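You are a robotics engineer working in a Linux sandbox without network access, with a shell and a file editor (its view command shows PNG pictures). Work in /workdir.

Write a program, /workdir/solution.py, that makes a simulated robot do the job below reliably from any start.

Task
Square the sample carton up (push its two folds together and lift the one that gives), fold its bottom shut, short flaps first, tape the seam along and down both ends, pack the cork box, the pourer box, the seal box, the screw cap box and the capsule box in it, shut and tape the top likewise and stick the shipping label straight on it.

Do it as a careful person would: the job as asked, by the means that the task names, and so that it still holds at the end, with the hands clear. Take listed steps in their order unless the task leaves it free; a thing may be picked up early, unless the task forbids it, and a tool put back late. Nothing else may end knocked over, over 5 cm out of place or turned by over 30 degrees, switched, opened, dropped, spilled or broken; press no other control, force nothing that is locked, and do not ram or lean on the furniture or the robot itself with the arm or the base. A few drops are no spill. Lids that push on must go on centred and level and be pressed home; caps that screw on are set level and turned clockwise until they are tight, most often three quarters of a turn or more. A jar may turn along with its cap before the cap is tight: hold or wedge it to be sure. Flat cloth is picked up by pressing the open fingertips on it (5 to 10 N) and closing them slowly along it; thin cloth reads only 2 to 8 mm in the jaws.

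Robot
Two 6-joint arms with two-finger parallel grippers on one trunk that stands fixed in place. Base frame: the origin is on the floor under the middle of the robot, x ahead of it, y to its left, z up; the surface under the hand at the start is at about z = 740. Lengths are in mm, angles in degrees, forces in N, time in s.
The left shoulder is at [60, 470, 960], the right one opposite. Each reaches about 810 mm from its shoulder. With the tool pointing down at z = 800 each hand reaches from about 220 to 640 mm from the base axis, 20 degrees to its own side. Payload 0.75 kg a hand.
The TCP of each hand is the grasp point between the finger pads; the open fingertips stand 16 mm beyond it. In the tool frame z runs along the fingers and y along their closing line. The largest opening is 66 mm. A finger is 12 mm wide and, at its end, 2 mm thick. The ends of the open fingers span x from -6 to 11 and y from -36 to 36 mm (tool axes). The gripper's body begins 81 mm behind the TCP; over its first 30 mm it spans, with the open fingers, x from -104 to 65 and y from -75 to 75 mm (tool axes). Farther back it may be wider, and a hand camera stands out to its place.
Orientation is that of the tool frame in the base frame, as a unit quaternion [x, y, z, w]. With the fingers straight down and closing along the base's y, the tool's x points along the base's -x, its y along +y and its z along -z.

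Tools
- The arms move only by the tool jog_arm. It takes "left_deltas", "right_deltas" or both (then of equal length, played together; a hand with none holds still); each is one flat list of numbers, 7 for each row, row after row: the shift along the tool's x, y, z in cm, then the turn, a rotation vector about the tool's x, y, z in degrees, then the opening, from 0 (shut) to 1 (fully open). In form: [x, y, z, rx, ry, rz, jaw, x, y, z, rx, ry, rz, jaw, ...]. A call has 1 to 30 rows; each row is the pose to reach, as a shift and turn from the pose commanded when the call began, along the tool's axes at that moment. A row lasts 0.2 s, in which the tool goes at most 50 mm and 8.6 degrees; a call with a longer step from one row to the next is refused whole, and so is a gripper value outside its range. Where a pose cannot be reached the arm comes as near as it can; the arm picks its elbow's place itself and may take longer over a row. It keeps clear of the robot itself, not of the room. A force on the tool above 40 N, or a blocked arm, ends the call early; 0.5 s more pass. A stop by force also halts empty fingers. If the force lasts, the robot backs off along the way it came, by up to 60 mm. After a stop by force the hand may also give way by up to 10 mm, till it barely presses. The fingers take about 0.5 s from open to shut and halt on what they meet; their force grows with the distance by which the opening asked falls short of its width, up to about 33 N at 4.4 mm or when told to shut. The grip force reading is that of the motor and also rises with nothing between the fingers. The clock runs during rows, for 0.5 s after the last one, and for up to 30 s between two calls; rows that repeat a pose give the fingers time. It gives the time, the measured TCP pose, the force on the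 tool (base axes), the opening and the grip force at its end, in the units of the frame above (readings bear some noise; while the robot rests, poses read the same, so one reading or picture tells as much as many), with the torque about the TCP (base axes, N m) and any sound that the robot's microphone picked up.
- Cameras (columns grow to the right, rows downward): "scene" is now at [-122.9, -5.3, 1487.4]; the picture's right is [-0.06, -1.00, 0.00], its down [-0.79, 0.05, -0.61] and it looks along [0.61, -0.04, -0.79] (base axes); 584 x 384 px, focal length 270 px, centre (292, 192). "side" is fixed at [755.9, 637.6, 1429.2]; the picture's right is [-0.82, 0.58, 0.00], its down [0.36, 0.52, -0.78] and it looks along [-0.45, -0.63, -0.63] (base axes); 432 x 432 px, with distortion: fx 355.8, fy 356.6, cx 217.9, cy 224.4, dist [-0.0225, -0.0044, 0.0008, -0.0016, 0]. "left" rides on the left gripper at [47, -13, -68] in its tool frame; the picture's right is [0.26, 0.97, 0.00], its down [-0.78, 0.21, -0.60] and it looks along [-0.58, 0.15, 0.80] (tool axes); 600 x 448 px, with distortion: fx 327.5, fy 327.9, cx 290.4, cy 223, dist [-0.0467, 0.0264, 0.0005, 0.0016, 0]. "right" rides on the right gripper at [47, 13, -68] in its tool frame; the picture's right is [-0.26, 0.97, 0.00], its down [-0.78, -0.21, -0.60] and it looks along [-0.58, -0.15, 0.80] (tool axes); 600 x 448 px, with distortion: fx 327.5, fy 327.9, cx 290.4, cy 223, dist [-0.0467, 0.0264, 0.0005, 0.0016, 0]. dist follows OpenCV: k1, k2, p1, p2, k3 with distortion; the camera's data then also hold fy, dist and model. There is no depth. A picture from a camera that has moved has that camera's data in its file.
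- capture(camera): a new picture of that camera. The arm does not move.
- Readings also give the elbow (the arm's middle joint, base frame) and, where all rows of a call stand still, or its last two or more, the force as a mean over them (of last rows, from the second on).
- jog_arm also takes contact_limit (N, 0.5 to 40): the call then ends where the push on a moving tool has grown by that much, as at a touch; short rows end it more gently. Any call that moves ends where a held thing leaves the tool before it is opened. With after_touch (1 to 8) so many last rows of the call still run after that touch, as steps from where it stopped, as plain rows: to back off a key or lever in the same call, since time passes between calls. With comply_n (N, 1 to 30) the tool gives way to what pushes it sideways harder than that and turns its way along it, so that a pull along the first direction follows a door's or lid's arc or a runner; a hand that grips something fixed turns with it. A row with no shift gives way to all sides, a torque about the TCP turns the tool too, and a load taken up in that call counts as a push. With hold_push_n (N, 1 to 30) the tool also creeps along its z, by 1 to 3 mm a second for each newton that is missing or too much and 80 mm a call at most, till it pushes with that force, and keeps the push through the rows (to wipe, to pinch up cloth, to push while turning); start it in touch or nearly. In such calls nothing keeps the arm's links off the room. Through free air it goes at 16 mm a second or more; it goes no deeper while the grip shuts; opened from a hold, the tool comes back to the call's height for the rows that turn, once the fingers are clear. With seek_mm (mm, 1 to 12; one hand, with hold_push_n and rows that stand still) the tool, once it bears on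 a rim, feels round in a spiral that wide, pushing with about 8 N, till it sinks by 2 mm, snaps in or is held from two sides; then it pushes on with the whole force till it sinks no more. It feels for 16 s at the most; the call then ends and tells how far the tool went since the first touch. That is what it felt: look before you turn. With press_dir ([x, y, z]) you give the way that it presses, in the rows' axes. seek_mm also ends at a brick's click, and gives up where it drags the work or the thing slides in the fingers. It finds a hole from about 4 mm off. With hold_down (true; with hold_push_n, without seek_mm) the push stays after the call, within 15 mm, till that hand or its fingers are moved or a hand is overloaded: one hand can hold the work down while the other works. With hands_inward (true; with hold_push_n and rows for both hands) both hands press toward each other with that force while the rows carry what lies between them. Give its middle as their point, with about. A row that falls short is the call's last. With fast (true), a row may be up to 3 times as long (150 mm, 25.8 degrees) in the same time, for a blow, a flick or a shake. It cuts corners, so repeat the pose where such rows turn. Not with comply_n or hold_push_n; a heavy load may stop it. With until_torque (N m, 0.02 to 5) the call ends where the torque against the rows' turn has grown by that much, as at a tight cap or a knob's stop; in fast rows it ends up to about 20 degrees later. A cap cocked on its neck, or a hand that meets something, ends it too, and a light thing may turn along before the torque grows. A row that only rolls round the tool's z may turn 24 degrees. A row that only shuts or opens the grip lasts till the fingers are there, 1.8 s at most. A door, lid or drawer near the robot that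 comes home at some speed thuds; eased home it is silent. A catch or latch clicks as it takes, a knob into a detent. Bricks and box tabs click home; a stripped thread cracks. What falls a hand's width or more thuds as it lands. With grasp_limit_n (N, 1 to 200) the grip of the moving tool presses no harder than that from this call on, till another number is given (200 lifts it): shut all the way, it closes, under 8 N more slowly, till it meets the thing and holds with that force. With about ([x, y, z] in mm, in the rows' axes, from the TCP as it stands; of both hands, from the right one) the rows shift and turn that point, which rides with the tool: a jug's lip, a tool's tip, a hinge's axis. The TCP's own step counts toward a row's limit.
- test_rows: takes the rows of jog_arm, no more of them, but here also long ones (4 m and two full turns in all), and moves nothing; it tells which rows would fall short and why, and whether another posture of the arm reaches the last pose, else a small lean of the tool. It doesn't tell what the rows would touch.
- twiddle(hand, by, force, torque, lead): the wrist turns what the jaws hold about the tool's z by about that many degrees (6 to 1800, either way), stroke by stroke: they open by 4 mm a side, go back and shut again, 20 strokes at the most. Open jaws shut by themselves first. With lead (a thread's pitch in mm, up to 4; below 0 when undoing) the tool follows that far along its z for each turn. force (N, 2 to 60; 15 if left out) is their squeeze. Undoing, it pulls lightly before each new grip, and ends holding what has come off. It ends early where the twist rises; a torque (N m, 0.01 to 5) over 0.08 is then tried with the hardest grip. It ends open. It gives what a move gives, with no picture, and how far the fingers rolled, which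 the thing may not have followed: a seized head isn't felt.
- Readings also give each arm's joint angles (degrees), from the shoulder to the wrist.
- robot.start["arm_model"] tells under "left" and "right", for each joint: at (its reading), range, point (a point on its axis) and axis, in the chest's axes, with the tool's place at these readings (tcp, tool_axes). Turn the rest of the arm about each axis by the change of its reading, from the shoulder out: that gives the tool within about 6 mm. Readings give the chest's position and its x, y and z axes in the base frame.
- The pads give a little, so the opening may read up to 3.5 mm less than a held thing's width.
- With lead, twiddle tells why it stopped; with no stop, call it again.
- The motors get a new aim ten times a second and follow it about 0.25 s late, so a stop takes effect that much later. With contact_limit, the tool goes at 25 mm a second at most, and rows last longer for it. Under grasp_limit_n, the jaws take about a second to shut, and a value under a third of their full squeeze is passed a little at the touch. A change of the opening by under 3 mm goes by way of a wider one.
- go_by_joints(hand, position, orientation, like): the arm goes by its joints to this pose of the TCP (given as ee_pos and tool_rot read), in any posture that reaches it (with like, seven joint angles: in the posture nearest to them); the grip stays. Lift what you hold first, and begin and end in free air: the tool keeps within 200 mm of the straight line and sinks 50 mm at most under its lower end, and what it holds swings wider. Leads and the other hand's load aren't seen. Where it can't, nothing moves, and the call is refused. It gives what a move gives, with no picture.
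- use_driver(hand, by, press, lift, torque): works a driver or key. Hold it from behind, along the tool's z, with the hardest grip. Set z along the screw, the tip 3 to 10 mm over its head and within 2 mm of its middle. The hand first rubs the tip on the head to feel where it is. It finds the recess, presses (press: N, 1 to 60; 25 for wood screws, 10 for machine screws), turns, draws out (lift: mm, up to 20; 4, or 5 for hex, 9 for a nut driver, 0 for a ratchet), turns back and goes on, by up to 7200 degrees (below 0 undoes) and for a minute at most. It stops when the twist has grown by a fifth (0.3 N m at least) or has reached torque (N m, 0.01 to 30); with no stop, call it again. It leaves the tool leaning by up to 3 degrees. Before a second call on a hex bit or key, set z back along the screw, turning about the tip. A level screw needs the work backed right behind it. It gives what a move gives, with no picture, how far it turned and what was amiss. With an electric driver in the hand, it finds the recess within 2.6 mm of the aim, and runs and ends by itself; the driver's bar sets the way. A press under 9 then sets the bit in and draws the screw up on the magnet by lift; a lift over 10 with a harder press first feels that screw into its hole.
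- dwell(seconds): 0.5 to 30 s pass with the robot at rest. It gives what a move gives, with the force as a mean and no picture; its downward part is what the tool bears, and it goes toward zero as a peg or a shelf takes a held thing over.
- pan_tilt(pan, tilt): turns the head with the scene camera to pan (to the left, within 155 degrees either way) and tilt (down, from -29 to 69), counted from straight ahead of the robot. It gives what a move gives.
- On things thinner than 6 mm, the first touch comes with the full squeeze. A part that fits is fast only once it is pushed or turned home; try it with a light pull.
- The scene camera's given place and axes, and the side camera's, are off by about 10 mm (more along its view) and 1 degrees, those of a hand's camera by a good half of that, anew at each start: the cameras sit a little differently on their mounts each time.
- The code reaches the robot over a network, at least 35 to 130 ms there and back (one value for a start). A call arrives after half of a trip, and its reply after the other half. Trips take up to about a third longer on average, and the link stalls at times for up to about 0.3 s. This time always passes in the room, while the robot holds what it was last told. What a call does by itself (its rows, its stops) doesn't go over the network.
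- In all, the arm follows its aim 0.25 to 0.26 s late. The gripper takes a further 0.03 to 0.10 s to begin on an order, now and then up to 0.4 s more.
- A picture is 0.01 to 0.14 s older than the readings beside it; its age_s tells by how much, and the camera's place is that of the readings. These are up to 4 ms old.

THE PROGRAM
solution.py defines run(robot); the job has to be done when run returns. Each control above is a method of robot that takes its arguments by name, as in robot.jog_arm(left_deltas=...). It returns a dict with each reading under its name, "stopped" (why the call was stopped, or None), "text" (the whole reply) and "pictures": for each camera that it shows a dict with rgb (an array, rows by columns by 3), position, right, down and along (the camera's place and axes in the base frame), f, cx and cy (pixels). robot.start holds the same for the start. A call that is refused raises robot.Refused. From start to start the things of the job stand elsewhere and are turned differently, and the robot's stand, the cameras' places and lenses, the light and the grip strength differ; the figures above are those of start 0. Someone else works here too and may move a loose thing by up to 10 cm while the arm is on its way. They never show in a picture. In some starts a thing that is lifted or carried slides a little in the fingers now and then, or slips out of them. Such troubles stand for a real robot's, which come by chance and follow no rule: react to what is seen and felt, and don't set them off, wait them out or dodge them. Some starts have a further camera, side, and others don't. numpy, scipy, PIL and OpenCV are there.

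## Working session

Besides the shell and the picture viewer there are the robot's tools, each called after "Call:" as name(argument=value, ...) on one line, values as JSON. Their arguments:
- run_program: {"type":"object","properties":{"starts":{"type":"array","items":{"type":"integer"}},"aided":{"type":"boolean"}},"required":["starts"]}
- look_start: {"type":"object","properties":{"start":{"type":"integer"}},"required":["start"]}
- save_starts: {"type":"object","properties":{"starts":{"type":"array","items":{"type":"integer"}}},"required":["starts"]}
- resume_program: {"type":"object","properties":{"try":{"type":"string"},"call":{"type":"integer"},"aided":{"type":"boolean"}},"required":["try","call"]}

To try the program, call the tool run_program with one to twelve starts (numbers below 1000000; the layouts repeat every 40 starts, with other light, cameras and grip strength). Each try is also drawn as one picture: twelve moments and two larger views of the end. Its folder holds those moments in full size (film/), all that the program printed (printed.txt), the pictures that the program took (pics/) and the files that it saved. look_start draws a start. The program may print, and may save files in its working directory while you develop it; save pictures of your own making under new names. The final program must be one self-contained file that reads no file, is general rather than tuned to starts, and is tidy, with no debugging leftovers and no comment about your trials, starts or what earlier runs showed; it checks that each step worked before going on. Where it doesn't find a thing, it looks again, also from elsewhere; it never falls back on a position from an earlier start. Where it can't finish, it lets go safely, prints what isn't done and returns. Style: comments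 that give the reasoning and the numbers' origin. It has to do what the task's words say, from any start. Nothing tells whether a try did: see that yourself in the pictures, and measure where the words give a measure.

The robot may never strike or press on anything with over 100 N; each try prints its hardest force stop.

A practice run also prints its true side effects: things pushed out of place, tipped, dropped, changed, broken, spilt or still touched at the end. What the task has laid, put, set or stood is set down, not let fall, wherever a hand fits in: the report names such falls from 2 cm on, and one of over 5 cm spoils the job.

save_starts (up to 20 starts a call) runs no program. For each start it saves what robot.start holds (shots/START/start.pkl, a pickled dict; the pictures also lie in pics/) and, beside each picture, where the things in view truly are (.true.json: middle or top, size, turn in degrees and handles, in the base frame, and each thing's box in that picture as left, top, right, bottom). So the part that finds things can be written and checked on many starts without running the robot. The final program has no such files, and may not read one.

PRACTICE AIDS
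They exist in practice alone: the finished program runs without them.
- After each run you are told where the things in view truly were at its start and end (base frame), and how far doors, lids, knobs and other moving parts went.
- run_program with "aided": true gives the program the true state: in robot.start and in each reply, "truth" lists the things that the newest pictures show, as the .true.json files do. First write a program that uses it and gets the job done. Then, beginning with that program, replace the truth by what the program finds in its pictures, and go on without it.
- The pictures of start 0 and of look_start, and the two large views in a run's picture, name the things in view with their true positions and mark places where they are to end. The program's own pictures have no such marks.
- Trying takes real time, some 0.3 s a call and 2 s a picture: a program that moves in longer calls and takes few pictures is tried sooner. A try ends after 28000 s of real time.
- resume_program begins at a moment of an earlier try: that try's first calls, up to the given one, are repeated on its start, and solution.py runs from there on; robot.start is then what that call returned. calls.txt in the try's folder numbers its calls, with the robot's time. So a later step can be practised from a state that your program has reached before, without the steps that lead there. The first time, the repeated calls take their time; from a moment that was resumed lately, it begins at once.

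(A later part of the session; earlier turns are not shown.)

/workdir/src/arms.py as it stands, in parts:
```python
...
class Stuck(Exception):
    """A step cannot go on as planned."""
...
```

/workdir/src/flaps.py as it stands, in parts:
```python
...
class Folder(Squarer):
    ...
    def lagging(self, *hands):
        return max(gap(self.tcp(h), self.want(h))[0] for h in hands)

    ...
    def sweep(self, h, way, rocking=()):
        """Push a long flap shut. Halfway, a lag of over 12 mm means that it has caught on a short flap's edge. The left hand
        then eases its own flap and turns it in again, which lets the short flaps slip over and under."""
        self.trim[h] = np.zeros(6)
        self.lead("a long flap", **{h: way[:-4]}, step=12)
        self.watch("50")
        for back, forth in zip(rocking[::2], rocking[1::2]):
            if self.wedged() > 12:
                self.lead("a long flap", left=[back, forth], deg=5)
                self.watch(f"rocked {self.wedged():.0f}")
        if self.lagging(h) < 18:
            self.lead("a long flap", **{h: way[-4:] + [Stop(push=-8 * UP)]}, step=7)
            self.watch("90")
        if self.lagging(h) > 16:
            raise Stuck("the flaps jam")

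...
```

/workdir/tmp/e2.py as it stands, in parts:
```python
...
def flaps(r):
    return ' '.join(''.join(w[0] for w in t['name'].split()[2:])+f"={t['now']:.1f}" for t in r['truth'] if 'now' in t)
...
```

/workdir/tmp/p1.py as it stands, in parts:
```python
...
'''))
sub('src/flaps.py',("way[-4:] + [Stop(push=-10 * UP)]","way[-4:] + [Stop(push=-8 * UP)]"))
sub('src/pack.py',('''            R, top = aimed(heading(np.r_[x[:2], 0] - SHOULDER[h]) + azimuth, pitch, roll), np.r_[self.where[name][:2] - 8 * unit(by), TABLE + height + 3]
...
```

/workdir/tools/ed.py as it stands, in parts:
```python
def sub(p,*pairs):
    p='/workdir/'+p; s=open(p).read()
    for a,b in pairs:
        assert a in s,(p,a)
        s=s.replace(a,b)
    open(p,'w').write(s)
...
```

```bash
cd /workdir && python - <<'E'
import sys; sys.path.insert(0,'tools')
from ed import sub
sub('src/flaps.py',("        if self.lagging(h) > 16:\n            raise Stuck(\"the flaps jam\")","        if self.lagging(h) > 21:\n            raise Stuck(\"the flaps jam\")"))
E
cp -r src src_106; cat src/job.py
```

```text
from label import *

# ---- The job ----

def near(x, y, yaw, xs, ys, yaws):
    """Places around this one, the nearest first."""
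    steps = sorted(product(xs, ys, yaws), key=lambda d: np.hypot(d[0], d[1]) + 3 * abs(d[2]))
    return [np.add([x, y, yaw], d) for d in steps]

def low_points(poses, opening):
    """Where the hand comes low enough to meet a box (40 mm high)."""
    P = np.vstack([apply(T, hand_points(opening)) for T in poses])
    return P[P[:, 2] < TABLE + 55]

def swept(C, carry, step, margin=0):
    """The points through which the carton passes in a carry."""
    shell = apply(inv(middle(C)), skin([(T, np.add(size, 2 * margin)) for T, size in C.blocks()], step))
    return np.vstack([apply(M, shell) for M in carry.frames])

class Job(Labeller):
    def fixtures(self):
        """The things that have to stay where they are. The boxes can be set aside, so the plans leave them out."""
        return Blocks([block for name in ("gun", "label", "leaflet") for block in self.things[name]])

    def rate_taping(self, x, floor):
        """Here the carton is taped both ways up, and its top flaps are folded."""
        C, room = Carton(*x, BOTTOM_UP), self.room(["flat carton", "carton", "gun", *BOXES])
        value = min(self.fixtures().distance(skin(C.blocks(), 40)) - 15, self.inside_table(C.at(-LENGTH / 2, -WIDTH / 2, 0)) / 5 + 14)
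        gun, upright = np.vstack([hand_points(22), apply(inv(GUN_HUNG), skin(GUN, 40))]), Carton(*x, UPRIGHT)
        ways = [[gun_over(D, *stop[:3]) @ GUN_HUNG for stage in tape_way() for stop in stage.stops] for D in (C, upright)]
        checks = [lambda way=way: self.rate("right", way, gun, room, floor) + 6 for way in ways] + [lambda: self.rate("left", poses_of(pressing_way(C)), hand_points(66), room, floor)]
        checks += [lambda h=h: self.best_flap_style(upright, h, room)[0] for h in HANDS]
        return least(value, floor, checks + [lambda: self.rate_carries([(upright, shifting(upright, upright))], 99, floor) + 4])

    def rate_carries(self, carries, value, floor):
        room = self.room(["flat carton", "carton", *BOXES])
        checks = [lambda c=c: self.fixtures().distance(swept(*c, 40)) - 10 for c in carries]
        return least(value, floor, checks + [lambda c=c, h=h: best_of(*self.carry_options(h, *c, room))[0] for c in carries for h in HANDS])

    def to_taping(self, C):
        return shifting(C, self.taping)

    def rate_folding(self, x, floor):
        """Here its bottom flaps are folded, and later it is turned over."""
        C, room = Carton(*x, BOTTOM_UP, SPRUNG), self.room(["flat carton", "carton", *BOXES])
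        value = least(self.inside_table(C.at(0, -WIDTH / 2, 0)), floor, [lambda h=h: self.best_flap_style(C, h, room)[0] for h in HANDS])
        taped = C.folded(*SHUT)
        value = min(value, self.fixtures().distance(swept(taped, overturning(taped, Carton(*x, UPRIGHT)), 40)) - 8)
        return self.rate_carries([(C, self.to_taping(C))], value, floor)

    def packing_carries(self, x):
        """x: the packing place, and whether the carton goes there while it is turned over or only afterwards."""
        taped, packing = self.folding.folded(*SHUT), Carton(*x[:3], UPRIGHT)
        landing = packing if x[3] else packing.placed(x[0], self.folding.y, self.folding.yaw)
        return [(taped, overturning(taped, landing)), (packing, self.to_taping(packing))] + [(landing, shifting(landing, packing))] * (not x[3])

    def rate_packing(self, x, floor):
        """The left hand reaches the far slots if the carton's middle is within about 600 mm of its shoulder."""
        C = Carton(*x[:3], UPRIGHT)
        return self.rate_carries(self.packing_carries(x), min(self.inside_table(C.at(0, -40, 0)), (612 - np.hypot(*(x[:2] - SHOULDER["left"][:2]))) / 3), floor)

    def lay_out(self):
        """Choose where the carton is taped, folded and packed, and gather the points near the table that it and the left hand
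        will pass. Each search begins where, by the arms' kinematics, that step has the most reserve on an empty table."""
        self.taping = Carton(*self.choose("tape the carton", near(370, -190, -49, range(-15, 46, 15), range(-20, 41, 10), range(-6, 7, 3)), self.rate_taping, 10), BOTTOM_UP)
        self.folding = Carton(*self.choose("fold the carton", near(360, -130, -90, range(-30, 61, 15), range(-30, 31, 15), (-5, 0, 5)), self.rate_folding, 10), BOTTOM_UP)
        places = near(355, -40, -77, range(-45, 46, 15), range(-30, 46, 15), (-8, 0, 8))
        x = self.choose("pack the carton", [np.r_[place, direct] for direct in (1, 0) for place in places], self.rate_packing, 5)
        self.packing, self.landing = Carton(*x[:3], UPRIGHT), self.packing_carries(x)[0][1].result
        room, points = self.room(["flat carton", *BOXES]), []
        for C, carry in [(self.folding, self.to_taping(self.folding)), *self.packing_carries(x)]:
            P, style = swept(C, carry, 25, 15), best_of(*self.carry_options("left", C, carry, room))[1]
            points += [P[P[:, 2] < TABLE + 50], low_points(poses_of(carry_way("left", carry, *style)), 66)]
        self.keep_out = self.later = np.vstack(points)
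        self.gun_home, self.gape = self.where["gun"], 2.0

    def make_room(self):
        """Set the boxes aside that are in the way, and drag the flat carton to where both hands can work on it."""
        x, reserve = self.flat_place()
        for _ in range(4):
            now, room = self.where["flat carton"], self.room(["flat carton", *BOXES])
            if travel(now, x) < 4 or self.rate_flat(now, -99) > max(reserve - 5, 0):
                x = now
            F, footprints = on_table(x), [skin(bulk("flat carton", y), 25) for y in np.linspace(now, x, 5)]
            ways = [(fold_way(F, "left", self.best_fold(F, "left", room)[1]), 0), (poses_of(raise_way(F, self.folding, "left", self.best_raise(F, "left", room)[1])), 66)]
            self.keep_out = np.vstack([self.later, *footprints, *(low_points(*way) for way in ways)])
            self.clear()
            if x is now:
                return
            self.drag(x)

    def look_round(self):
        """See what has been moved meanwhile."""
        views = [self.view("scene")]
        for name in ("gun", "label", *BOXES):
            if name in self.things or name in BOXES and name in self.where:
                self.spot(name, views, 0.6)
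        if self.carton:
            self.follow_carton(views, *[SPRUNG] * (self.carton.flaps == SHUT))
        else:
            (self.follow_lying if self.gape > 10 else self.follow_flat)(views)
        for name in set(BOXES) & set(self.where) - set(self.things):
            self.retrieve(name)

    def withdraw(self):
        """Set a box that is still in the jaws down where it was taken, let go of all else and park the arms."""
        for h, (name, way) in list(self.holding.items()):
            with suppress(Stuck):
                self.release(h, name, [shifted(T, 2 * UP) for T in way[::-1]])
                self.put(name, self.where[name])
        self.holding.clear()
        self.let_go()
        self.park()

    def persist(self, step, tries=3):
        """Do a step; where it gets stuck, let go, see how things lie now and begin it again."""
        for left in reversed(range(tries)):
            try:
                return step()
            except Stuck as trouble:
                if not left:
                    raise
                self.note("trouble", trouble, None)
                print(f"Trying again, as {trouble}.")
                self.withdraw()
                self.look_round()

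    def try_to(self, step):
        """Like persist, for a step without which the job may still go on."""
        try:
            self.persist(step, 2)
        except Stuck as trouble:
            print(f"Going on, although {trouble}.")
            self.withdraw()

    def square(self):
        def once():
            while self.gape < 30:
                height = next(heights, None)
                if not height:
                    raise Stuck("the flat carton does not open")
                self.make_room()
                self.open_up(height)
            self.stand_up()

        # The right fold's notch lies about 10 mm over the table; further tries go a little above and below that.
        heights = iter((10.5, 10.5, 11, 10, 11.5, 10.5, 9.5, 12))
        self.persist(once, 5)
        self.keep_out = self.later

    def move_carton(self, make):
        def once():
            self.clear()
            self.carry(make)

        self.look_round()
        self.persist(once)

    def close_bottom(self):
        self.persist(lambda: self.shut_flaps(self.folding), 2)
        self.move_carton(self.to_taping)

    def close_top(self):
        self.move_carton(self.to_taping)
        self.persist(lambda: self.shut_flaps(self.taping), 2)

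    def seal(self):
        """Tape the upper seam, again if the pictures show a bare stretch, and see that the gun ends where it lay."""
        def once():
            if "gun" not in self.things:
                self.try_to(self.recover_gun)
            if self.carton.flaps == SHUT and not self.bare_stretches():
                return
            if travel([self.carton.x, self.carton.y, self.carton.yaw], [self.taping.x, self.taping.y, self.taping.yaw]) > 25:
                self.carry(self.to_taping)
            self.press_shut()
            with ExitStack() as afterwards:
                afterwards.callback(self.lift_left)
                self.spot_carton([self.peek("right", self.carton.at(60, 0, -30), (260, 400)), self.view("scene")])
                self.take_gun()
                afterwards.callback(self.put_gun_back)
                self.tape(next(asides))
            self.follow_carton(self.glance(*HANDS), SPRUNG)
            bare = self.bare_stretches()
            if bare:
                raise Stuck("the tape does not take on the " + " and the ".join(bare))

        def tidy_up():
            if "gun" not in self.things:
                self.recover_gun()
            if travel(self.where["gun"], self.gun_home) > 40:
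                self.take_gun()
                self.put_gun_back()

        asides = iter((0, 4, -6, 8, 0))
        self.persist(once, 5)
        self.try_to(tidy_up)

    def turn_over(self):
        """At the taping place the left wrist would flip in the turn, so the carton first goes back to the folding place."""
        self.move_carton(lambda C: shifting(C, self.folding))
        self.move_carton(lambda C: (overturning if C.rim == BOTTOM_UP else shifting)(C, self.landing))
        if self.landing.y != self.packing.y:
            self.move_carton(lambda C: shifting(C, self.packing))

    def fill(self):
        def once():
            if not all(self.slot_plan(name, self.carton)[2] for name in BOXES if name in self.where):
                self.carry(lambda C: shifting(C, self.packing))
            self.park("right")
            for name in BOXES:
                if name in self.where:
                    self.pack(name)

        self.persist(once, 6)

    def label(self):
        """Try again as long as the label has stayed on its feeder."""
        def once():
            self.stick_label(self.take_label())
            self.park("left")
            return self.label_turn()

        for _ in range(3):
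            self.look_round()
            turned = self.persist(once)
            self.park()
            if turned is not None or self.spot("label", [self.view("scene")], 0.6) is None:
                break
        if turned is None or abs(turned) > 8:
            raise Stuck("the label is not on the carton" if turned is None else f"the label lies {turned:.0f} degrees askew")

def run(robot):
    job = Job(robot)
    steps = [("find the things", job.survey), ("plan the work", job.lay_out), ("square the carton up", job.square), ("fold its bottom shut", job.close_bottom),
             ("tape the bottom", job.seal), ("turn the carton over", job.turn_over), ("pack the boxes", job.fill), ("shut the top", job.close_top),
             ("tape the top", job.seal), ("stick the label on", job.label)]
    for k, (_, step) in enumerate(steps):
        try:
            step()
        except Stuck as trouble:
            with suppress(Stuck):
                job.withdraw()
            print(f"Stopped, as {trouble}. Not done: " + ", ".join(what for what, _ in steps[k:]) + ".")
            return
    print("The carton is packed, taped and labelled.")
```

Call:
run_program(starts=[152,139,190,151,135,121,124,127,133,147], aided=true)

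```text
start 152: the program ran to its end; ended at 1181 s after 765 calls; force stops 0; side effects: none; picture: runs/106_start152/film.png
truly, at the start (base frame, mm): sample carton middle [514.0, -149.0, 742.0], turned -118.0 degrees; cork box middle [321.0, -7.0, 759.0], turned -71.0 degrees; sample carton inside top [474.0, -128.0, 828.0], turned -118.0 degrees; pourer box middle [509.0, 139.0, 760.0], turned -33.0 degrees; seal box middle [500.0, 40.0, 757.0], turned -88.0 degrees; screw cap box middle [375.0, 138.0, 758.0], turned 120.0 degrees; capsule box middle [492.0, 247.0, 760.0], turned 30.0 degrees; shipping label middle [625.0, 62.0, 815.0], turned -85.0 degrees; sample carton back bottom flap middle [350.0, -254.0, 752.0], turned to 0.0 degrees (shut 90.0, open 0.0); sample carton front bottom flap middle [431.0, -104.0, 742.0], turned to 0.0 degrees (shut 90.0, open 0.0); sample carton left bottom flap middle [451.0, -75.0, 749.0], turned to 0.0 degrees (shut 90.0, open 0.0); sample carton back wall middle [433.0, -298.0, 752.0], turned to 178.0 degrees (shut 90.0, open 0.0); sample carton left wall middle [530.0, -118.0, 749.0], turned to 2.0 degrees (shut 90.0, open 0.0); sample carton back top flap middle [515.0, -343.0, 752.0], turned to 0.0 degrees (shut 90.0, open 0.0); sample carton front top flap middle [596.0, -194.0, 742.0], turned to 0.0 degrees (shut 90.0, open 0.0); sample carton left top flap middle [609.0, -161.0, 749.0], turned to 0.0 degrees (shut 90.0, open 0.0)
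truly, at the end (base frame, mm): sample carton middle [459.0, -146.0, 792.0], turned -50.0 degrees; cork box middle [433.0, -248.0, 766.0], turned 129.0 degrees; sample carton inside top [392.0, -201.0, 748.0], turned -50.0 degrees; pourer box middle [435.0, -252.0, 805.0], turned -51.0 degrees; seal box middle [394.0, -126.0, 764.0], turned 131.0 degrees; screw cap box middle [337.0, -174.0, 765.0], turned -48.0 degrees; capsule box middle [345.0, -173.0, 803.0], turned -48.0 degrees; shipping label middle [424.0, -174.0, 845.0], turned -140.0 degrees; clamp disc middle [375.0, 765.0, 750.0], turned -90.0 degrees
truly, parts that move: sample carton back bottom flap turns from 90 (shut) to 0 (open) degrees: 0 at the start, 0 to 90.3 on the way, 90 at the end; sample carton front bottom flap turns from 90 (shut) to 0 (open) degrees: 0 at the start, -0.2 to 90.3 on the way, 90 at the end; sample carton left bottom flap turns from 90 (shut) to 0 (open) degrees: 0 at the start, 0 to 105.5 on the way, 89.7 at the end; sample carton back wall turns from 90 (shut) to 0 (open) degrees: 178 at the start, 51.3 to 178 on the way, 90.3 at the end; sample carton left wall turns from 90 (shut) to 0 (open) degrees: 2 at the start, 2 to 128.7 on the way, 89.7 at the end; sample carton back top flap turns from 90 (shut) to 0 (open) degrees: 0 at the start, -0.2 to 90.3 on the way, 89.8 at the end; sample carton front top flap turns from 90 (shut) to 0 (open) degrees: 0 at the start, -3.5 to 90.3 on the way, 90.2 at the end; sample carton left top flap turns from 90 (shut) to 0 (open) degrees: 0 at the start, 0 to 99.9 on the way, 89.9 at the end

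start 139: the program ran to its end; ended at 1173 s after 760 calls; force stops 1, the hardest at 40 N; side effects: none; picture: runs/106_start139/film.png
truly, at the start (base frame, mm): sample carton middle [351.0, -196.0, 742.0], turned -81.0 degrees; cork box middle [334.0, 27.0, 759.0], turned -56.0 degrees; sample carton inside top [306.0, -203.0, 828.0], turned -81.0 degrees; pourer box middle [427.0, 26.0, 760.0], turned -86.0 degrees; seal box middle [358.0, 248.0, 757.0], turned 5.0 degrees; screw cap box middle [517.0, 34.0, 758.0], turned -91.0 degrees; capsule box middle [412.0, 164.0, 760.0], turned 151.0 degrees; shipping label middle [617.0, 120.0, 815.0], turned -108.0 degrees; sample carton left bottom flap middle [256.0, -176.0, 749.0], turned to 0.0 degrees (shut 90.0, open 0.0); sample carton left wall middle [345.0, -161.0, 749.0], turned to 2.0 degrees (shut 90.0, open 0.0); sample carton left top flap middle [434.0, -147.0, 749.0], turned to 0.0 degrees (shut 90.0, open 0.0); sample carton front bottom flap middle [258.0, -211.0, 742.0], turned to 0.0 degrees (shut 90.0, open 0.0); label feeder middle [641.0, 113.0, 777.0], turned -108.0 degrees; sample carton front top flap middle [443.0, -181.0, 742.0], turned to 0.0 degrees (shut 90.0, open 0.0); sample carton back bottom flap middle [285.0, -379.0, 752.0], turned to 0.0 degrees (shut 90.0, open 0.0); sample carton back wall middle [378.0, -363.0, 752.0], turned to 178.0 degrees (shut 90.0, open 0.0)
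truly, at the end (base frame, mm): sample carton middle [454.0, -133.0, 792.0], turned -49.0 degrees; cork box middle [437.0, -241.0, 766.0], turned -49.0 degrees; sample carton inside top [389.0, -190.0, 748.0], turned -49.0 degrees; pourer box middle [430.0, -241.0, 805.0], turned 131.0 degrees; seal box middle [382.0, -117.0, 764.0], turned -49.0 degrees; screw cap box middle [333.0, -168.0, 765.0], turned -48.0 degrees; capsule box middle [338.0, -172.0, 803.0], turned -46.0 degrees; shipping label middle [422.0, -161.0, 845.0], turned -140.0 degrees; clamp disc middle [375.0, 765.0, 750.0], turned -90.0 degrees; red tape gun middle [509.0, -649.0, 769.0], turned 8.0 degrees
truly, parts that move: sample carton left bottom flap turns from 90 (shut) to 0 (open) degrees: 0 at the start, 0 to 106.9 on the way, 89.7 at the end; sample carton left wall turns from 90 (shut) to 0 (open) degrees: 2 at the start, 2 to 126.8 on the way, 89.8 at the end; sample carton left top flap turns from 90 (shut) to 0 (open) degrees: 0 at the start, 0 to 100.1 on the way, 89.9 at the end; sample carton front bottom flap turns from 90 (shut) to 0 (open) degrees: 0 at the start, 0 to 90.3 on the way, 90 at the end; sample carton front top flap turns from 90 (shut) to 0 (open) degrees: 0 at the start, -1.7 to 90.3 on the way, 90.2 at the end; sample carton back bottom flap turns from 90 (shut) to 0 (open) degrees: 0 at the start, 0 to 90.3 on the way, 90 at the end; sample carton back wall turns from 90 (shut) to 0 (open) degrees: 178 at the start, 53.2 to 178 on the way, 90.2 at the end; sample carton back top flap turns from 90 (shut) to 0 (open) degrees: 0 at the start, -0.9 to 90.3 on the way, 89.7 at the end
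Folding again, as a long flap does not give.

start 190: the program ran to its end; ended at 1086 s after 699 calls; force stops 0; side effects: none; picture: runs/106_start190/film.png
truly, at the start (base frame, mm): sample carton middle [345.0, -165.0, 742.0], turned -90.0 degrees; cork box middle [204.0, 140.0, 759.0], turned -89.0 degrees; sample carton inside top [300.0, -165.0, 828.0], turned -90.0 degrees; pourer box middle [320.0, 50.0, 760.0], turned -93.0 degrees; seal box middle [396.0, 2.0, 757.0], turned -111.0 degrees; screw cap box middle [325.0, 245.0, 758.0], turned -2.0 degrees; capsule box middle [409.0, 156.0, 760.0], turned 58.0 degrees; shipping label middle [505.0, 60.0, 815.0], turned -90.0 degrees; red tape gun middle [374.0, -606.0, 769.0], turned 10.0 degrees; sample carton back top flap middle [439.0, -335.0, 752.0], turned to 0.0 degrees (shut 90.0, open 0.0); sample carton back wall middle [345.0, -335.0, 752.0], turned to 178.0 degrees (shut 90.0, open 0.0); label feeder middle [531.0, 60.0, 777.0], turned -90.0 degrees; sample carton back bottom flap middle [251.0, -335.0, 752.0], turned to 0.0 degrees (shut 90.0, open 0.0); sample carton left wall middle [345.0, -130.0, 749.0], turned to 2.0 degrees (shut 90.0, open 0.0); sample carton left bottom flap middle [255.0, -130.0, 749.0], turned to 0.0 degrees (shut 90.0, open 0.0); sample carton left top flap middle [435.0, -130.0, 749.0], turned to 0.0 degrees (shut 90.0, open 0.0)
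truly, at the end (base frame, mm): sample carton middle [428.0, -143.0, 792.0], turned -41.0 degrees; cork box middle [424.0, -253.0, 766.0], turned 141.0 degrees; sample carton inside top [371.0, -209.0, 748.0], turned -41.0 degrees; pourer box middle [423.0, -250.0, 805.0], turned 139.0 degrees; seal box middle [362.0, -135.0, 764.0], turned 139.0 degrees; screw cap box middle [319.0, -194.0, 765.0], turned -40.0 degrees; capsule box middle [318.0, -188.0, 803.0], turned 138.0 degrees; shipping label middle [505.0, 60.0, 815.0], turned -90.0 degrees; red tape gun middle [375.0, -605.0, 769.0], turned 16.0 degrees; clamp disc middle [275.0, 765.0, 750.0], turned -90.0 degrees
truly, parts that move: sample carton back top flap turns from 90 (shut) to 0 (open) degrees: 0 at the start, -3.4 to 90.3 on the way, 50.9 at the end; sample carton back wall turns from 90 (shut) to 0 (open) degrees: 178 at the start, 51.4 to 178 on the way, 90 at the end; sample carton back bottom flap turns from 90 (shut) to 0 (open) degrees: 0 at the start, 0 to 90.3 on the way, 90 at the end; sample carton left wall turns from 90 (shut) to 0 (open) degrees: 2 at the start, 2 to 128.6 on the way, 90 at the end; sample carton left bottom flap turns from 90 (shut) to 0 (open) degrees: 0 at the start, 0 to 120 on the way, 89.7 at the end; sample carton left top flap turns from 90 (shut) to 0 (open) degrees: 0 at the start, 0 to 100 on the way, 87.4 at the end; sample carton front top flap turns from 90 (shut) to 0 (open) degrees: 0 at the start, -0.7 to 90.1 on the way, 50 at the end; sample carton front bottom flap turns from 90 (shut) to 0 (open) degrees: 0 at the start, 0 to 90.3 on the way, 90 at the end
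Trying again, as there is no way to carry the carton.
Trying again, as there is no way to carry the carton.
Trying again, as there is no way to carry the carton.
Trying again, as there is no way to carry the carton.
FAILED seal Stuck('there is no way to carry the carton')

start 151: the program ran to its end; ended at 1371 s after 919 calls; force stops 0; side effects: none; picture: runs/106_start151/film.png
truly, at the start (base frame, mm): sample carton middle [411.0, -210.0, 742.0], turned -74.0 degrees; cork box middle [332.0, 141.0, 759.0], turned -12.0 degrees; sample carton inside top [368.0, -223.0, 828.0], turned -74.0 degrees; pourer box middle [426.0, 67.0, 760.0], turned -88.0 degrees; seal box middle [507.0, 75.0, 757.0], turned -82.0 degrees; screw cap box middle [469.0, 251.0, 758.0], turned 173.0 degrees; capsule box middle [339.0, -18.0, 760.0], turned -50.0 degrees; shipping label middle [611.0, 138.0, 815.0], turned -96.0 degrees; sample carton left bottom flap middle [315.0, -202.0, 749.0], turned to 0.0 degrees (shut 90.0, open 0.0); sample carton left wall middle [401.0, -177.0, 749.0], turned to 2.0 degrees (shut 90.0, open 0.0); sample carton front bottom flap middle [321.0, -236.0, 742.0], turned to 0.0 degrees (shut 90.0, open 0.0); sample carton left top flap middle [487.0, -152.0, 749.0], turned to 0.0 degrees (shut 90.0, open 0.0); sample carton front top flap middle [501.0, -184.0, 742.0], turned to 0.0 degrees (shut 90.0, open 0.0); sample carton back bottom flap middle [368.0, -400.0, 752.0], turned to 0.0 degrees (shut 90.0, open 0.0); label feeder middle [637.0, 135.0, 777.0], turned -96.0 degrees; sample carton back wall middle [458.0, -374.0, 752.0], turned to 178.0 degrees (shut 90.0, open 0.0)
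truly, at the end (base frame, mm): cork box middle [413.0, -234.0, 766.0], turned 131.0 degrees; sample carton inside top [380.0, -195.0, 748.0], turned -48.0 degrees; pourer box middle [422.0, -241.0, 805.0], turned 131.0 degrees; seal box middle [379.0, -128.0, 764.0], turned -47.0 degrees; screw cap box middle [322.0, -175.0, 765.0], turned 131.0 degrees; capsule box middle [333.0, -176.0, 803.0], turned -52.0 degrees; shipping label middle [411.0, -163.0, 846.0], turned -138.0 degrees; clamp disc middle [375.0, 765.0, 750.0], turned -90.0 degrees
truly, parts that move: sample carton left bottom flap turns from 90 (shut) to 0 (open) degrees: 0 at the start, 0 to 109.7 on the way, 89.7 at the end; sample carton left wall turns from 90 (shut) to 0 (open) degrees: 2 at the start, 2 to 127.5 on the way, 90.4 at the end; sample carton front bottom flap turns from 90 (shut) to 0 (open) degrees: 0 at the start, -1.5 to 90.3 on the way, 90 at the end; sample carton left top flap turns from 90 (shut) to 0 (open) degrees: 0 at the start, 0 to 100 on the way, 89.9 at the end; sample carton front top flap turns from 90 (shut) to 0 (open) degrees: 0 at the start, -3.3 to 90.3 on the way, 90.2 at the end; sample carton back bottom flap turns from 90 (shut) to 0 (open) degrees: 0 at the start, -1.5 to 90.3 on the way, 90 at the end; sample carton back wall turns from 90 (shut) to 0 (open) degrees: 178 at the start, 52.5 to 178 on the way, 89.6 at the end; sample carton right bottom flap turns from 90 (shut) to 0 (open) degrees: -0 at the start, -0 to 99.6 on the way, 89.7 at the end
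Folding again, as the flaps jam.
Folding again, as a long flap does not give.

start 135: the program ran to its end; ended at 1200 s after 742 calls; force stops 0; side effects: none; picture: runs/106_start135/film.png
truly, at the start (base frame, mm): sample carton middle [395.0, -215.0, 742.0], turned -90.0 degrees; cork box middle [273.0, 47.0, 759.0], turned 51.0 degrees; sample carton inside top [350.0, -215.0, 828.0], turned -90.0 degrees; pourer box middle [455.0, -35.0, 760.0], turned -47.0 degrees; seal box middle [552.0, 141.0, 757.0], turned 94.0 degrees; screw cap box middle [360.0, 204.0, 758.0], turned -101.0 degrees; capsule box middle [430.0, 110.0, 760.0], turned 4.0 degrees; shipping label middle [555.0, 10.0, 815.0], turned -90.0 degrees; sample carton left wall middle [395.0, -180.0, 749.0], turned to 2.0 degrees (shut 90.0, open 0.0); sample carton left top flap middle [485.0, -180.0, 749.0], turned to 0.0 degrees (shut 90.0, open 0.0); sample carton left bottom flap middle [305.0, -180.0, 749.0], turned to 0.0 degrees (shut 90.0, open 0.0); sample carton front top flap middle [489.0, -215.0, 742.0], turned to 0.0 degrees (shut 90.0, open 0.0); sample carton front bottom flap middle [301.0, -215.0, 742.0], turned to 0.0 degrees (shut 90.0, open 0.0); sample carton back wall middle [395.0, -385.0, 752.0], turned to 178.0 degrees (shut 90.0, open 0.0); sample carton back top flap middle [489.0, -385.0, 752.0], turned to 0.0 degrees (shut 90.0, open 0.0); sample carton back bottom flap middle [301.0, -385.0, 752.0], turned to 0.0 degrees (shut 90.0, open 0.0)
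truly, at the end (base frame, mm): sample carton middle [455.0, -147.0, 792.0], turned -46.0 degrees; cork box middle [437.0, -259.0, 766.0], turned -48.0 degrees; sample carton inside top [392.0, -207.0, 748.0], turned -46.0 degrees; pourer box middle [437.0, -260.0, 805.0], turned -46.0 degrees; seal box middle [390.0, -131.0, 764.0], turned -45.0 degrees; screw cap box middle [341.0, -189.0, 765.0], turned 134.0 degrees; capsule box middle [342.0, -184.0, 803.0], turned -46.0 degrees; shipping label middle [422.0, -172.0, 845.0], turned -135.0 degrees; red tape gun middle [431.0, -656.0, 769.0], turned 9.0 degrees; clamp disc middle [325.0, 715.0, 750.0], turned -90.0 degrees
truly, parts that move: sample carton left wall turns from 90 (shut) to 0 (open) degrees: 2 at the start, 2 to 128.8 on the way, 89.9 at the end; sample carton left top flap turns from 90 (shut) to 0 (open) degrees: 0 at the start, 0 to 99.8 on the way, 89.9 at the end; sample carton left bottom flap turns from 90 (shut) to 0 (open) degrees: 0 at the start, 0 to 106.7 on the way, 89.7 at the end; sample carton front top flap turns from 90 (shut) to 0 (open) degrees: 0 at the start, -1.9 to 90.3 on the way, 90.2 at the end; sample carton front bottom flap turns from 90 (shut) to 0 (open) degrees: 0 at the start, 0 to 90.3 on the way, 90 at the end; sample carton back wall turns from 90 (shut) to 0 (open) degrees: 178 at the start, 51.2 to 178 on the way, 90.1 at the end; sample carton back top flap turns from 90 (shut) to 0 (open) degrees: 0 at the start, -1.9 to 90.3 on the way, 89.7 at the end; sample carton back bottom flap turns from 90 (shut) to 0 (open) degrees: 0 at the start, 0 to 90.3 on the way, 90 at the end

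start 121: the program ran to its end; ended at 1149 s after 707 calls; force stops 0; side effects: none; picture: runs/106_start121/film.png
truly, at the start (base frame, mm): sample carton middle [475.0, -61.0, 742.0], turned -86.0 degrees; cork box middle [451.0, 155.0, 759.0], turned 118.0 degrees; sample carton inside top [430.0, -65.0, 828.0], turned -86.0 degrees; pourer box middle [368.0, 367.0, 760.0], turned -169.0 degrees; seal box middle [632.0, 276.0, 757.0], turned -147.0 degrees; screw cap box middle [333.0, 200.0, 758.0], turned 109.0 degrees; capsule box middle [486.0, 304.0, 760.0], turned -149.0 degrees; shipping label middle [590.0, 128.0, 815.0], turned -84.0 degrees; sample carton left bottom flap middle [382.0, -33.0, 749.0], turned to 0.0 degrees (shut 90.0, open 0.0); sample carton front bottom flap middle [381.0, -68.0, 742.0], turned to 0.0 degrees (shut 90.0, open 0.0); sample carton left wall middle [472.0, -26.0, 749.0], turned to 2.0 degrees (shut 90.0, open 0.0); sample carton back bottom flap middle [393.0, -237.0, 752.0], turned to 0.0 degrees (shut 90.0, open 0.0); label feeder middle [616.0, 131.0, 777.0], turned -84.0 degrees; sample carton back wall middle [487.0, -231.0, 752.0], turned to 178.0 degrees (shut 90.0, open 0.0); sample carton left top flap middle [562.0, -20.0, 749.0], turned to 0.0 degrees (shut 90.0, open 0.0); sample carton front top flap middle [568.0, -55.0, 742.0], turned to 0.0 degrees (shut 90.0, open 0.0)
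truly, at the end (base frame, mm): cork box middle [429.0, -234.0, 766.0], turned 137.0 degrees; sample carton inside top [388.0, -195.0, 748.0], turned -44.0 degrees; pourer box middle [438.0, -239.0, 805.0], turned 137.0 degrees; seal box middle [383.0, -126.0, 764.0], turned 137.0 degrees; screw cap box middle [332.0, -182.0, 765.0], turned -44.0 degrees; capsule box middle [334.0, -173.0, 803.0], turned 136.0 degrees; shipping label middle [417.0, -159.0, 845.0], turned -133.0 degrees
truly, parts that move: sample carton left bottom flap turns from 90 (shut) to 0 (open) degrees: 0 at the start, 0 to 105.9 on the way, 89.7 at the end; sample carton front bottom flap turns from 90 (shut) to 0 (open) degrees: 0 at the start, 0 to 90.3 on the way, 90 at the end; sample carton left wall turns from 90 (shut) to 0 (open) degrees: 2 at the start, 2 to 129.8 on the way, 90 at the end; sample carton back bottom flap turns from 90 (shut) to 0 (open) degrees: 0 at the start, 0 to 90.3 on the way, 90 at the end; sample carton back wall turns from 90 (shut) to 0 (open) degrees: 178 at the start, 50.2 to 178 on the way, 90 at the end; sample carton left top flap turns from 90 (shut) to 0 (open) degrees: 0 at the start, 0 to 100.1 on the way, 90 at the end; sample carton front top flap turns from 90 (shut) to 0 (open) degrees: 0 at the start, -0.5 to 90.3 on the way, 90.3 at the end; sample carton back top flap turns from 90 (shut) to 0 (open) degrees: 0 at the start, -0.1 to 90.3 on the way, 89.9 at the end

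start 124: the program ran to its end; ended at 1040 s after 670 calls; force stops 0; side effects: none; picture: runs/106_start124/film.png
truly, at the start (base frame, mm): sample carton middle [377.0, -104.0, 742.0], turned -76.0 degrees; cork box middle [427.0, 298.0, 759.0], turned 98.0 degrees; sample carton inside top [334.0, -115.0, 828.0], turned -76.0 degrees; pourer box middle [342.0, 102.0, 760.0], turned -147.0 degrees; seal box middle [472.0, 136.0, 757.0], turned 113.0 degrees; screw cap box middle [327.0, 324.0, 758.0], turned 132.0 degrees; capsule box middle [506.0, 286.0, 760.0], turned -97.0 degrees; shipping label middle [631.0, 201.0, 815.0], turned -98.0 degrees; sample carton left wall middle [368.0, -70.0, 749.0], turned to 2.0 degrees (shut 90.0, open 0.0); sample carton left bottom flap middle [281.0, -92.0, 749.0], turned to 0.0 degrees (shut 90.0, open 0.0); sample carton front bottom flap middle [286.0, -127.0, 742.0], turned to 0.0 degrees (shut 90.0, open 0.0); sample carton left top flap middle [456.0, -48.0, 749.0], turned to 0.0 degrees (shut 90.0, open 0.0); sample carton front top flap middle [468.0, -81.0, 742.0], turned to 0.0 degrees (shut 90.0, open 0.0); sample carton back wall middle [419.0, -269.0, 752.0], turned to 178.0 degrees (shut 90.0, open 0.0); sample carton back bottom flap middle [328.0, -292.0, 752.0], turned to 0.0 degrees (shut 90.0, open 0.0); sample carton back top flap middle [510.0, -246.0, 752.0], turned to 0.0 degrees (shut 90.0, open 0.0)
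truly, at the end (base frame, mm): sample carton middle [450.0, -128.0, 792.0], turned -44.0 degrees; cork box middle [437.0, -239.0, 766.0], turned -44.0 degrees; sample carton inside top [389.0, -190.0, 748.0], turned -44.0 degrees; pourer box middle [437.0, -239.0, 805.0], turned -45.0 degrees; seal box middle [387.0, -118.0, 764.0], turned -47.0 degrees; screw cap box middle [335.0, -176.0, 765.0], turned -45.0 degrees; capsule box middle [334.0, -166.0, 803.0], turned 136.0 degrees; shipping label middle [418.0, -155.0, 845.0], turned -133.0 degrees
truly, parts that move: sample carton left wall turns from 90 (shut) to 0 (open) degrees: 2 at the start, 2 to 128.3 on the way, 89.6 at the end; sample carton left bottom flap turns from 90 (shut) to 0 (open) degrees: 0 at the start, 0 to 107.4 on the way, 89.7 at the end; sample carton front bottom flap turns from 90 (shut) to 0 (open) degrees: 0 at the start, -1.2 to 90.3 on the way, 90 at the end; sample carton left top flap turns from 90 (shut) to 0 (open) degrees: 0 at the start, 0 to 99.9 on the way, 89.9 at the end; sample carton front top flap turns from 90 (shut) to 0 (open) degrees: 0 at the start, -2.6 to 90.3 on the way, 90.2 at the end; sample carton back wall turns from 90 (shut) to 0 (open) degrees: 178 at the start, 51.7 to 178 on the way, 90.4 at the end; sample carton back bottom flap turns from 90 (shut) to 0 (open) degrees: 0 at the start, -1.9 to 90.3 on the way, 90 at the end; sample carton back top flap turns from 90 (shut) to 0 (open) degrees: 0 at the start, 0 to 90.3 on the way, 89.8 at the end

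start 127: the program ran to its end; ended at 1381 s after 886 calls; force stops 0; side effects: none; picture: runs/106_start127/film.png
truly, at the start (base frame, mm): sample carton middle [383.0, -165.0, 742.0], turned -80.0 degrees; cork box middle [324.0, 66.0, 759.0], turned -50.0 degrees; sample carton inside top [339.0, -173.0, 828.0], turned -80.0 degrees; pourer box middle [422.0, 50.0, 760.0], turned 82.0 degrees; seal box middle [515.0, 146.0, 757.0], turned 107.0 degrees; screw cap box middle [355.0, 187.0, 758.0], turned -43.0 degrees; capsule box middle [357.0, 274.0, 760.0], turned 179.0 degrees; shipping label middle [639.0, 82.0, 815.0], turned -91.0 degrees; sample carton left bottom flap middle [288.0, -146.0, 749.0], turned to 0.0 degrees (shut 90.0, open 0.0); sample carton left wall middle [377.0, -131.0, 749.0], turned to 2.0 degrees (shut 90.0, open 0.0); sample carton front bottom flap middle [290.0, -181.0, 742.0], turned to 0.0 degrees (shut 90.0, open 0.0); sample carton left top flap middle [465.0, -116.0, 749.0], turned to 0.0 degrees (shut 90.0, open 0.0); sample carton front top flap middle [475.0, -150.0, 742.0], turned to 0.0 degrees (shut 90.0, open 0.0); sample carton back bottom flap middle [318.0, -348.0, 752.0], turned to 0.0 degrees (shut 90.0, open 0.0); sample carton back wall middle [411.0, -333.0, 752.0], turned to 178.0 degrees (shut 90.0, open 0.0); sample carton right bottom flap middle [328.0, -382.0, 745.0], turned to -0.0 degrees (shut 90.0, open 0.0)
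truly, at the end (base frame, mm): cork box middle [430.0, -246.0, 766.0], turned -47.0 degrees; sample carton inside top [386.0, -194.0, 748.0], turned -50.0 degrees; pourer box middle [427.0, -240.0, 805.0], turned -47.0 degrees; seal box middle [395.0, -127.0, 764.0], turned -45.0 degrees; screw cap box middle [331.0, -174.0, 765.0], turned -48.0 degrees; capsule box middle [337.0, -172.0, 803.0], turned 133.0 degrees; shipping label middle [417.0, -161.0, 845.0], turned -140.0 degrees
truly, parts that move: sample carton left bottom flap turns from 90 (shut) to 0 (open) degrees: 0 at the start, 0 to 121.8 on the way, 89.7 at the end; sample carton left wall turns from 90 (shut) to 0 (open) degrees: 2 at the start, 2 to 127.7 on the way, 89.9 at the end; sample carton front bottom flap turns from 90 (shut) to 0 (open) degrees: 0 at the start, -0.3 to 90.3 on the way, 90 at the end; sample carton left top flap turns from 90 (shut) to 0 (open) degrees: 0 at the start, 0 to 100 on the way, 89.9 at the end; sample carton front top flap turns from 90 (shut) to 0 (open) degrees: 0 at the start, -2.2 to 90.3 on the way, 90.2 at the end; sample carton back bottom flap turns from 90 (shut) to 0 (open) degrees: 0 at the start, 0 to 90.3 on the way, 90 at the end; sample carton back wall turns from 90 (shut) to 0 (open) degrees: 178 at the start, 52.3 to 178 on the way, 90.1 at the end; sample carton right bottom flap turns from 90 (shut) to 0 (open) degrees: -0 at the start, -0 to 99.6 on the way, 89.7 at the end
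Trying again, as the tape does not take on the seam and the left end.

start 133: the program ran to its end; ended at 1439 s after 894 calls; force stops 0; side effects: none; picture: runs/106_start133/film.png
truly, at the start (base frame, mm): sample carton middle [412.0, -148.0, 742.0], turned -73.0 degrees; cork box middle [325.0, 63.0, 759.0], turned -103.0 degrees; sample carton inside top [370.0, -162.0, 828.0], turned -73.0 degrees; pourer box middle [417.0, 59.0, 760.0], turned -102.0 degrees; seal box middle [521.0, 65.0, 757.0], turned -131.0 degrees; screw cap box middle [389.0, 222.0, 758.0], turned -8.0 degrees; capsule box middle [571.0, 220.0, 760.0], turned 18.0 degrees; shipping label middle [618.0, 39.0, 815.0], turned -82.0 degrees; sample carton left bottom flap middle [316.0, -142.0, 749.0], turned to 0.0 degrees (shut 90.0, open 0.0); sample carton front bottom flap middle [323.0, -177.0, 742.0], turned to 0.0 degrees (shut 90.0, open 0.0); sample carton left wall middle [402.0, -115.0, 749.0], turned to 2.0 degrees (shut 90.0, open 0.0); sample carton left top flap middle [488.0, -88.0, 749.0], turned to 0.0 degrees (shut 90.0, open 0.0); sample carton front top flap middle [502.0, -120.0, 742.0], turned to 0.0 degrees (shut 90.0, open 0.0); sample carton back bottom flap middle [374.0, -339.0, 752.0], turned to 0.0 degrees (shut 90.0, open 0.0); sample carton back wall middle [463.0, -310.0, 752.0], turned to 178.0 degrees (shut 90.0, open 0.0); sample carton right bottom flap middle [388.0, -371.0, 745.0], turned to -0.0 degrees (shut 90.0, open 0.0)
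truly, at the end (base frame, mm): cork box middle [425.0, -230.0, 766.0], turned 131.0 degrees; sample carton inside top [388.0, -192.0, 748.0], turned -50.0 degrees; pourer box middle [430.0, -241.0, 805.0], turned 131.0 degrees; seal box middle [385.0, -125.0, 764.0], turned 132.0 degrees; screw cap box middle [332.0, -173.0, 765.0], turned -48.0 degrees; capsule box middle [340.0, -173.0, 803.0], turned -49.0 degrees; shipping label middle [422.0, -165.0, 845.0], turned -139.0 degrees; clamp disc middle [375.0, 765.0, 750.0], turned -90.0 degrees
truly, parts that move: sample carton left bottom flap turns from 90 (shut) to 0 (open) degrees: 0 at the start, 0 to 121.5 on the way, 89.7 at the end; sample carton front bottom flap turns from 90 (shut) to 0 (open) degrees: 0 at the start, 0 to 90.3 on the way, 90 at the end; sample carton left wall turns from 90 (shut) to 0 (open) degrees: 2 at the start, 2 to 129.2 on the way, 89.6 at the end; sample carton left top flap turns from 90 (shut) to 0 (open) degrees: 0 at the start, 0 to 100 on the way, 90 at the end; sample carton front top flap turns from 90 (shut) to 0 (open) degrees: 0 at the start, -3.6 to 90.3 on the way, 90.3 at the end; sample carton back bottom flap turns from 90 (shut) to 0 (open) degrees: 0 at the start, 0 to 90.3 on the way, 90 at the end; sample carton back wall turns from 90 (shut) to 0 (open) degrees: 178 at the start, 50.8 to 178 on the way, 90.4 at the end; sample carton right bottom flap turns from 90 (shut) to 0 (open) degrees: -0 at the start, -0 to 97.1 on the way, 89.7 at the end
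Trying again, as the tape does not take on the seam and the left end.

start 147: the program ran to its end; ended at 1235 s after 748 calls; force stops 0; side effects: none; picture: runs/106_start147/film.png
truly, at the start (base frame, mm): sample carton middle [429.0, -126.0, 742.0], turned -85.0 degrees; cork box middle [389.0, 145.0, 759.0], turned 5.0 degrees; sample carton inside top [385.0, -130.0, 828.0], turned -85.0 degrees; pourer box middle [505.0, 105.0, 760.0], turned 130.0 degrees; seal box middle [498.0, 212.0, 757.0], turned 4.0 degrees; screw cap box middle [369.0, 318.0, 758.0], turned 30.0 degrees; capsule box middle [578.0, 308.0, 760.0], turned 149.0 degrees; shipping label middle [607.0, 177.0, 815.0], turned -91.0 degrees; sample carton left bottom flap middle [336.0, -99.0, 749.0], turned to 0.0 degrees (shut 90.0, open 0.0); sample carton front bottom flap middle [336.0, -134.0, 742.0], turned to 0.0 degrees (shut 90.0, open 0.0); sample carton left wall middle [426.0, -91.0, 749.0], turned to 2.0 degrees (shut 90.0, open 0.0); sample carton left top flap middle [516.0, -84.0, 749.0], turned to 0.0 degrees (shut 90.0, open 0.0); sample carton back bottom flap middle [350.0, -303.0, 752.0], turned to 0.0 degrees (shut 90.0, open 0.0); sample carton front top flap middle [523.0, -118.0, 742.0], turned to 0.0 degrees (shut 90.0, open 0.0); label feeder middle [633.0, 177.0, 777.0], turned -91.0 degrees; sample carton back wall middle [444.0, -296.0, 752.0], turned to 178.0 degrees (shut 90.0, open 0.0)
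truly, at the end (base frame, mm): sample carton middle [438.0, -134.0, 792.0], turned -49.0 degrees; cork box middle [411.0, -234.0, 766.0], turned -52.0 degrees; sample carton inside top [373.0, -191.0, 748.0], turned -49.0 degrees; pourer box middle [410.0, -242.0, 805.0], turned 128.0 degrees; seal box middle [375.0, -116.0, 764.0], turned -50.0 degrees; screw cap box middle [318.0, -174.0, 765.0], turned -49.0 degrees; capsule box middle [324.0, -171.0, 803.0], turned -50.0 degrees; shipping label middle [406.0, -160.0, 845.0], turned -138.0 degrees
truly, parts that move: sample carton left bottom flap turns from 90 (shut) to 0 (open) degrees: 0 at the start, 0 to 106.2 on the way, 89.7 at the end; sample carton front bottom flap turns from 90 (shut) to 0 (open) degrees: 0 at the start, -0.6 to 90.3 on the way, 90 at the end; sample carton left wall turns from 90 (shut) to 0 (open) degrees: 2 at the start, 2 to 126.8 on the way, 89.7 at the end; sample carton left top flap turns from 90 (shut) to 0 (open) degrees: 0 at the start, 0 to 100 on the way, 89.9 at the end; sample carton back bottom flap turns from 90 (shut) to 0 (open) degrees: 0 at the start, -0.6 to 90.3 on the way, 90 at the end; sample carton front top flap turns from 90 (shut) to 0 (open) degrees: 0 at the start, -1.8 to 90.3 on the way, 90.2 at the end; sample carton back wall turns from 90 (shut) to 0 (open) degrees: 178 at the start, 53.2 to 178 on the way, 90.3 at the end; sample carton back top flap turns from 90 (shut) to 0 (open) degrees: 0 at the start, -0.9 to 90.3 on the way, 89.7 at the end
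Trying again, as the right arm met something on its way: stopped in row 25 (right hand): the held thing left the tool; the commanded pose is now the measured one.
```

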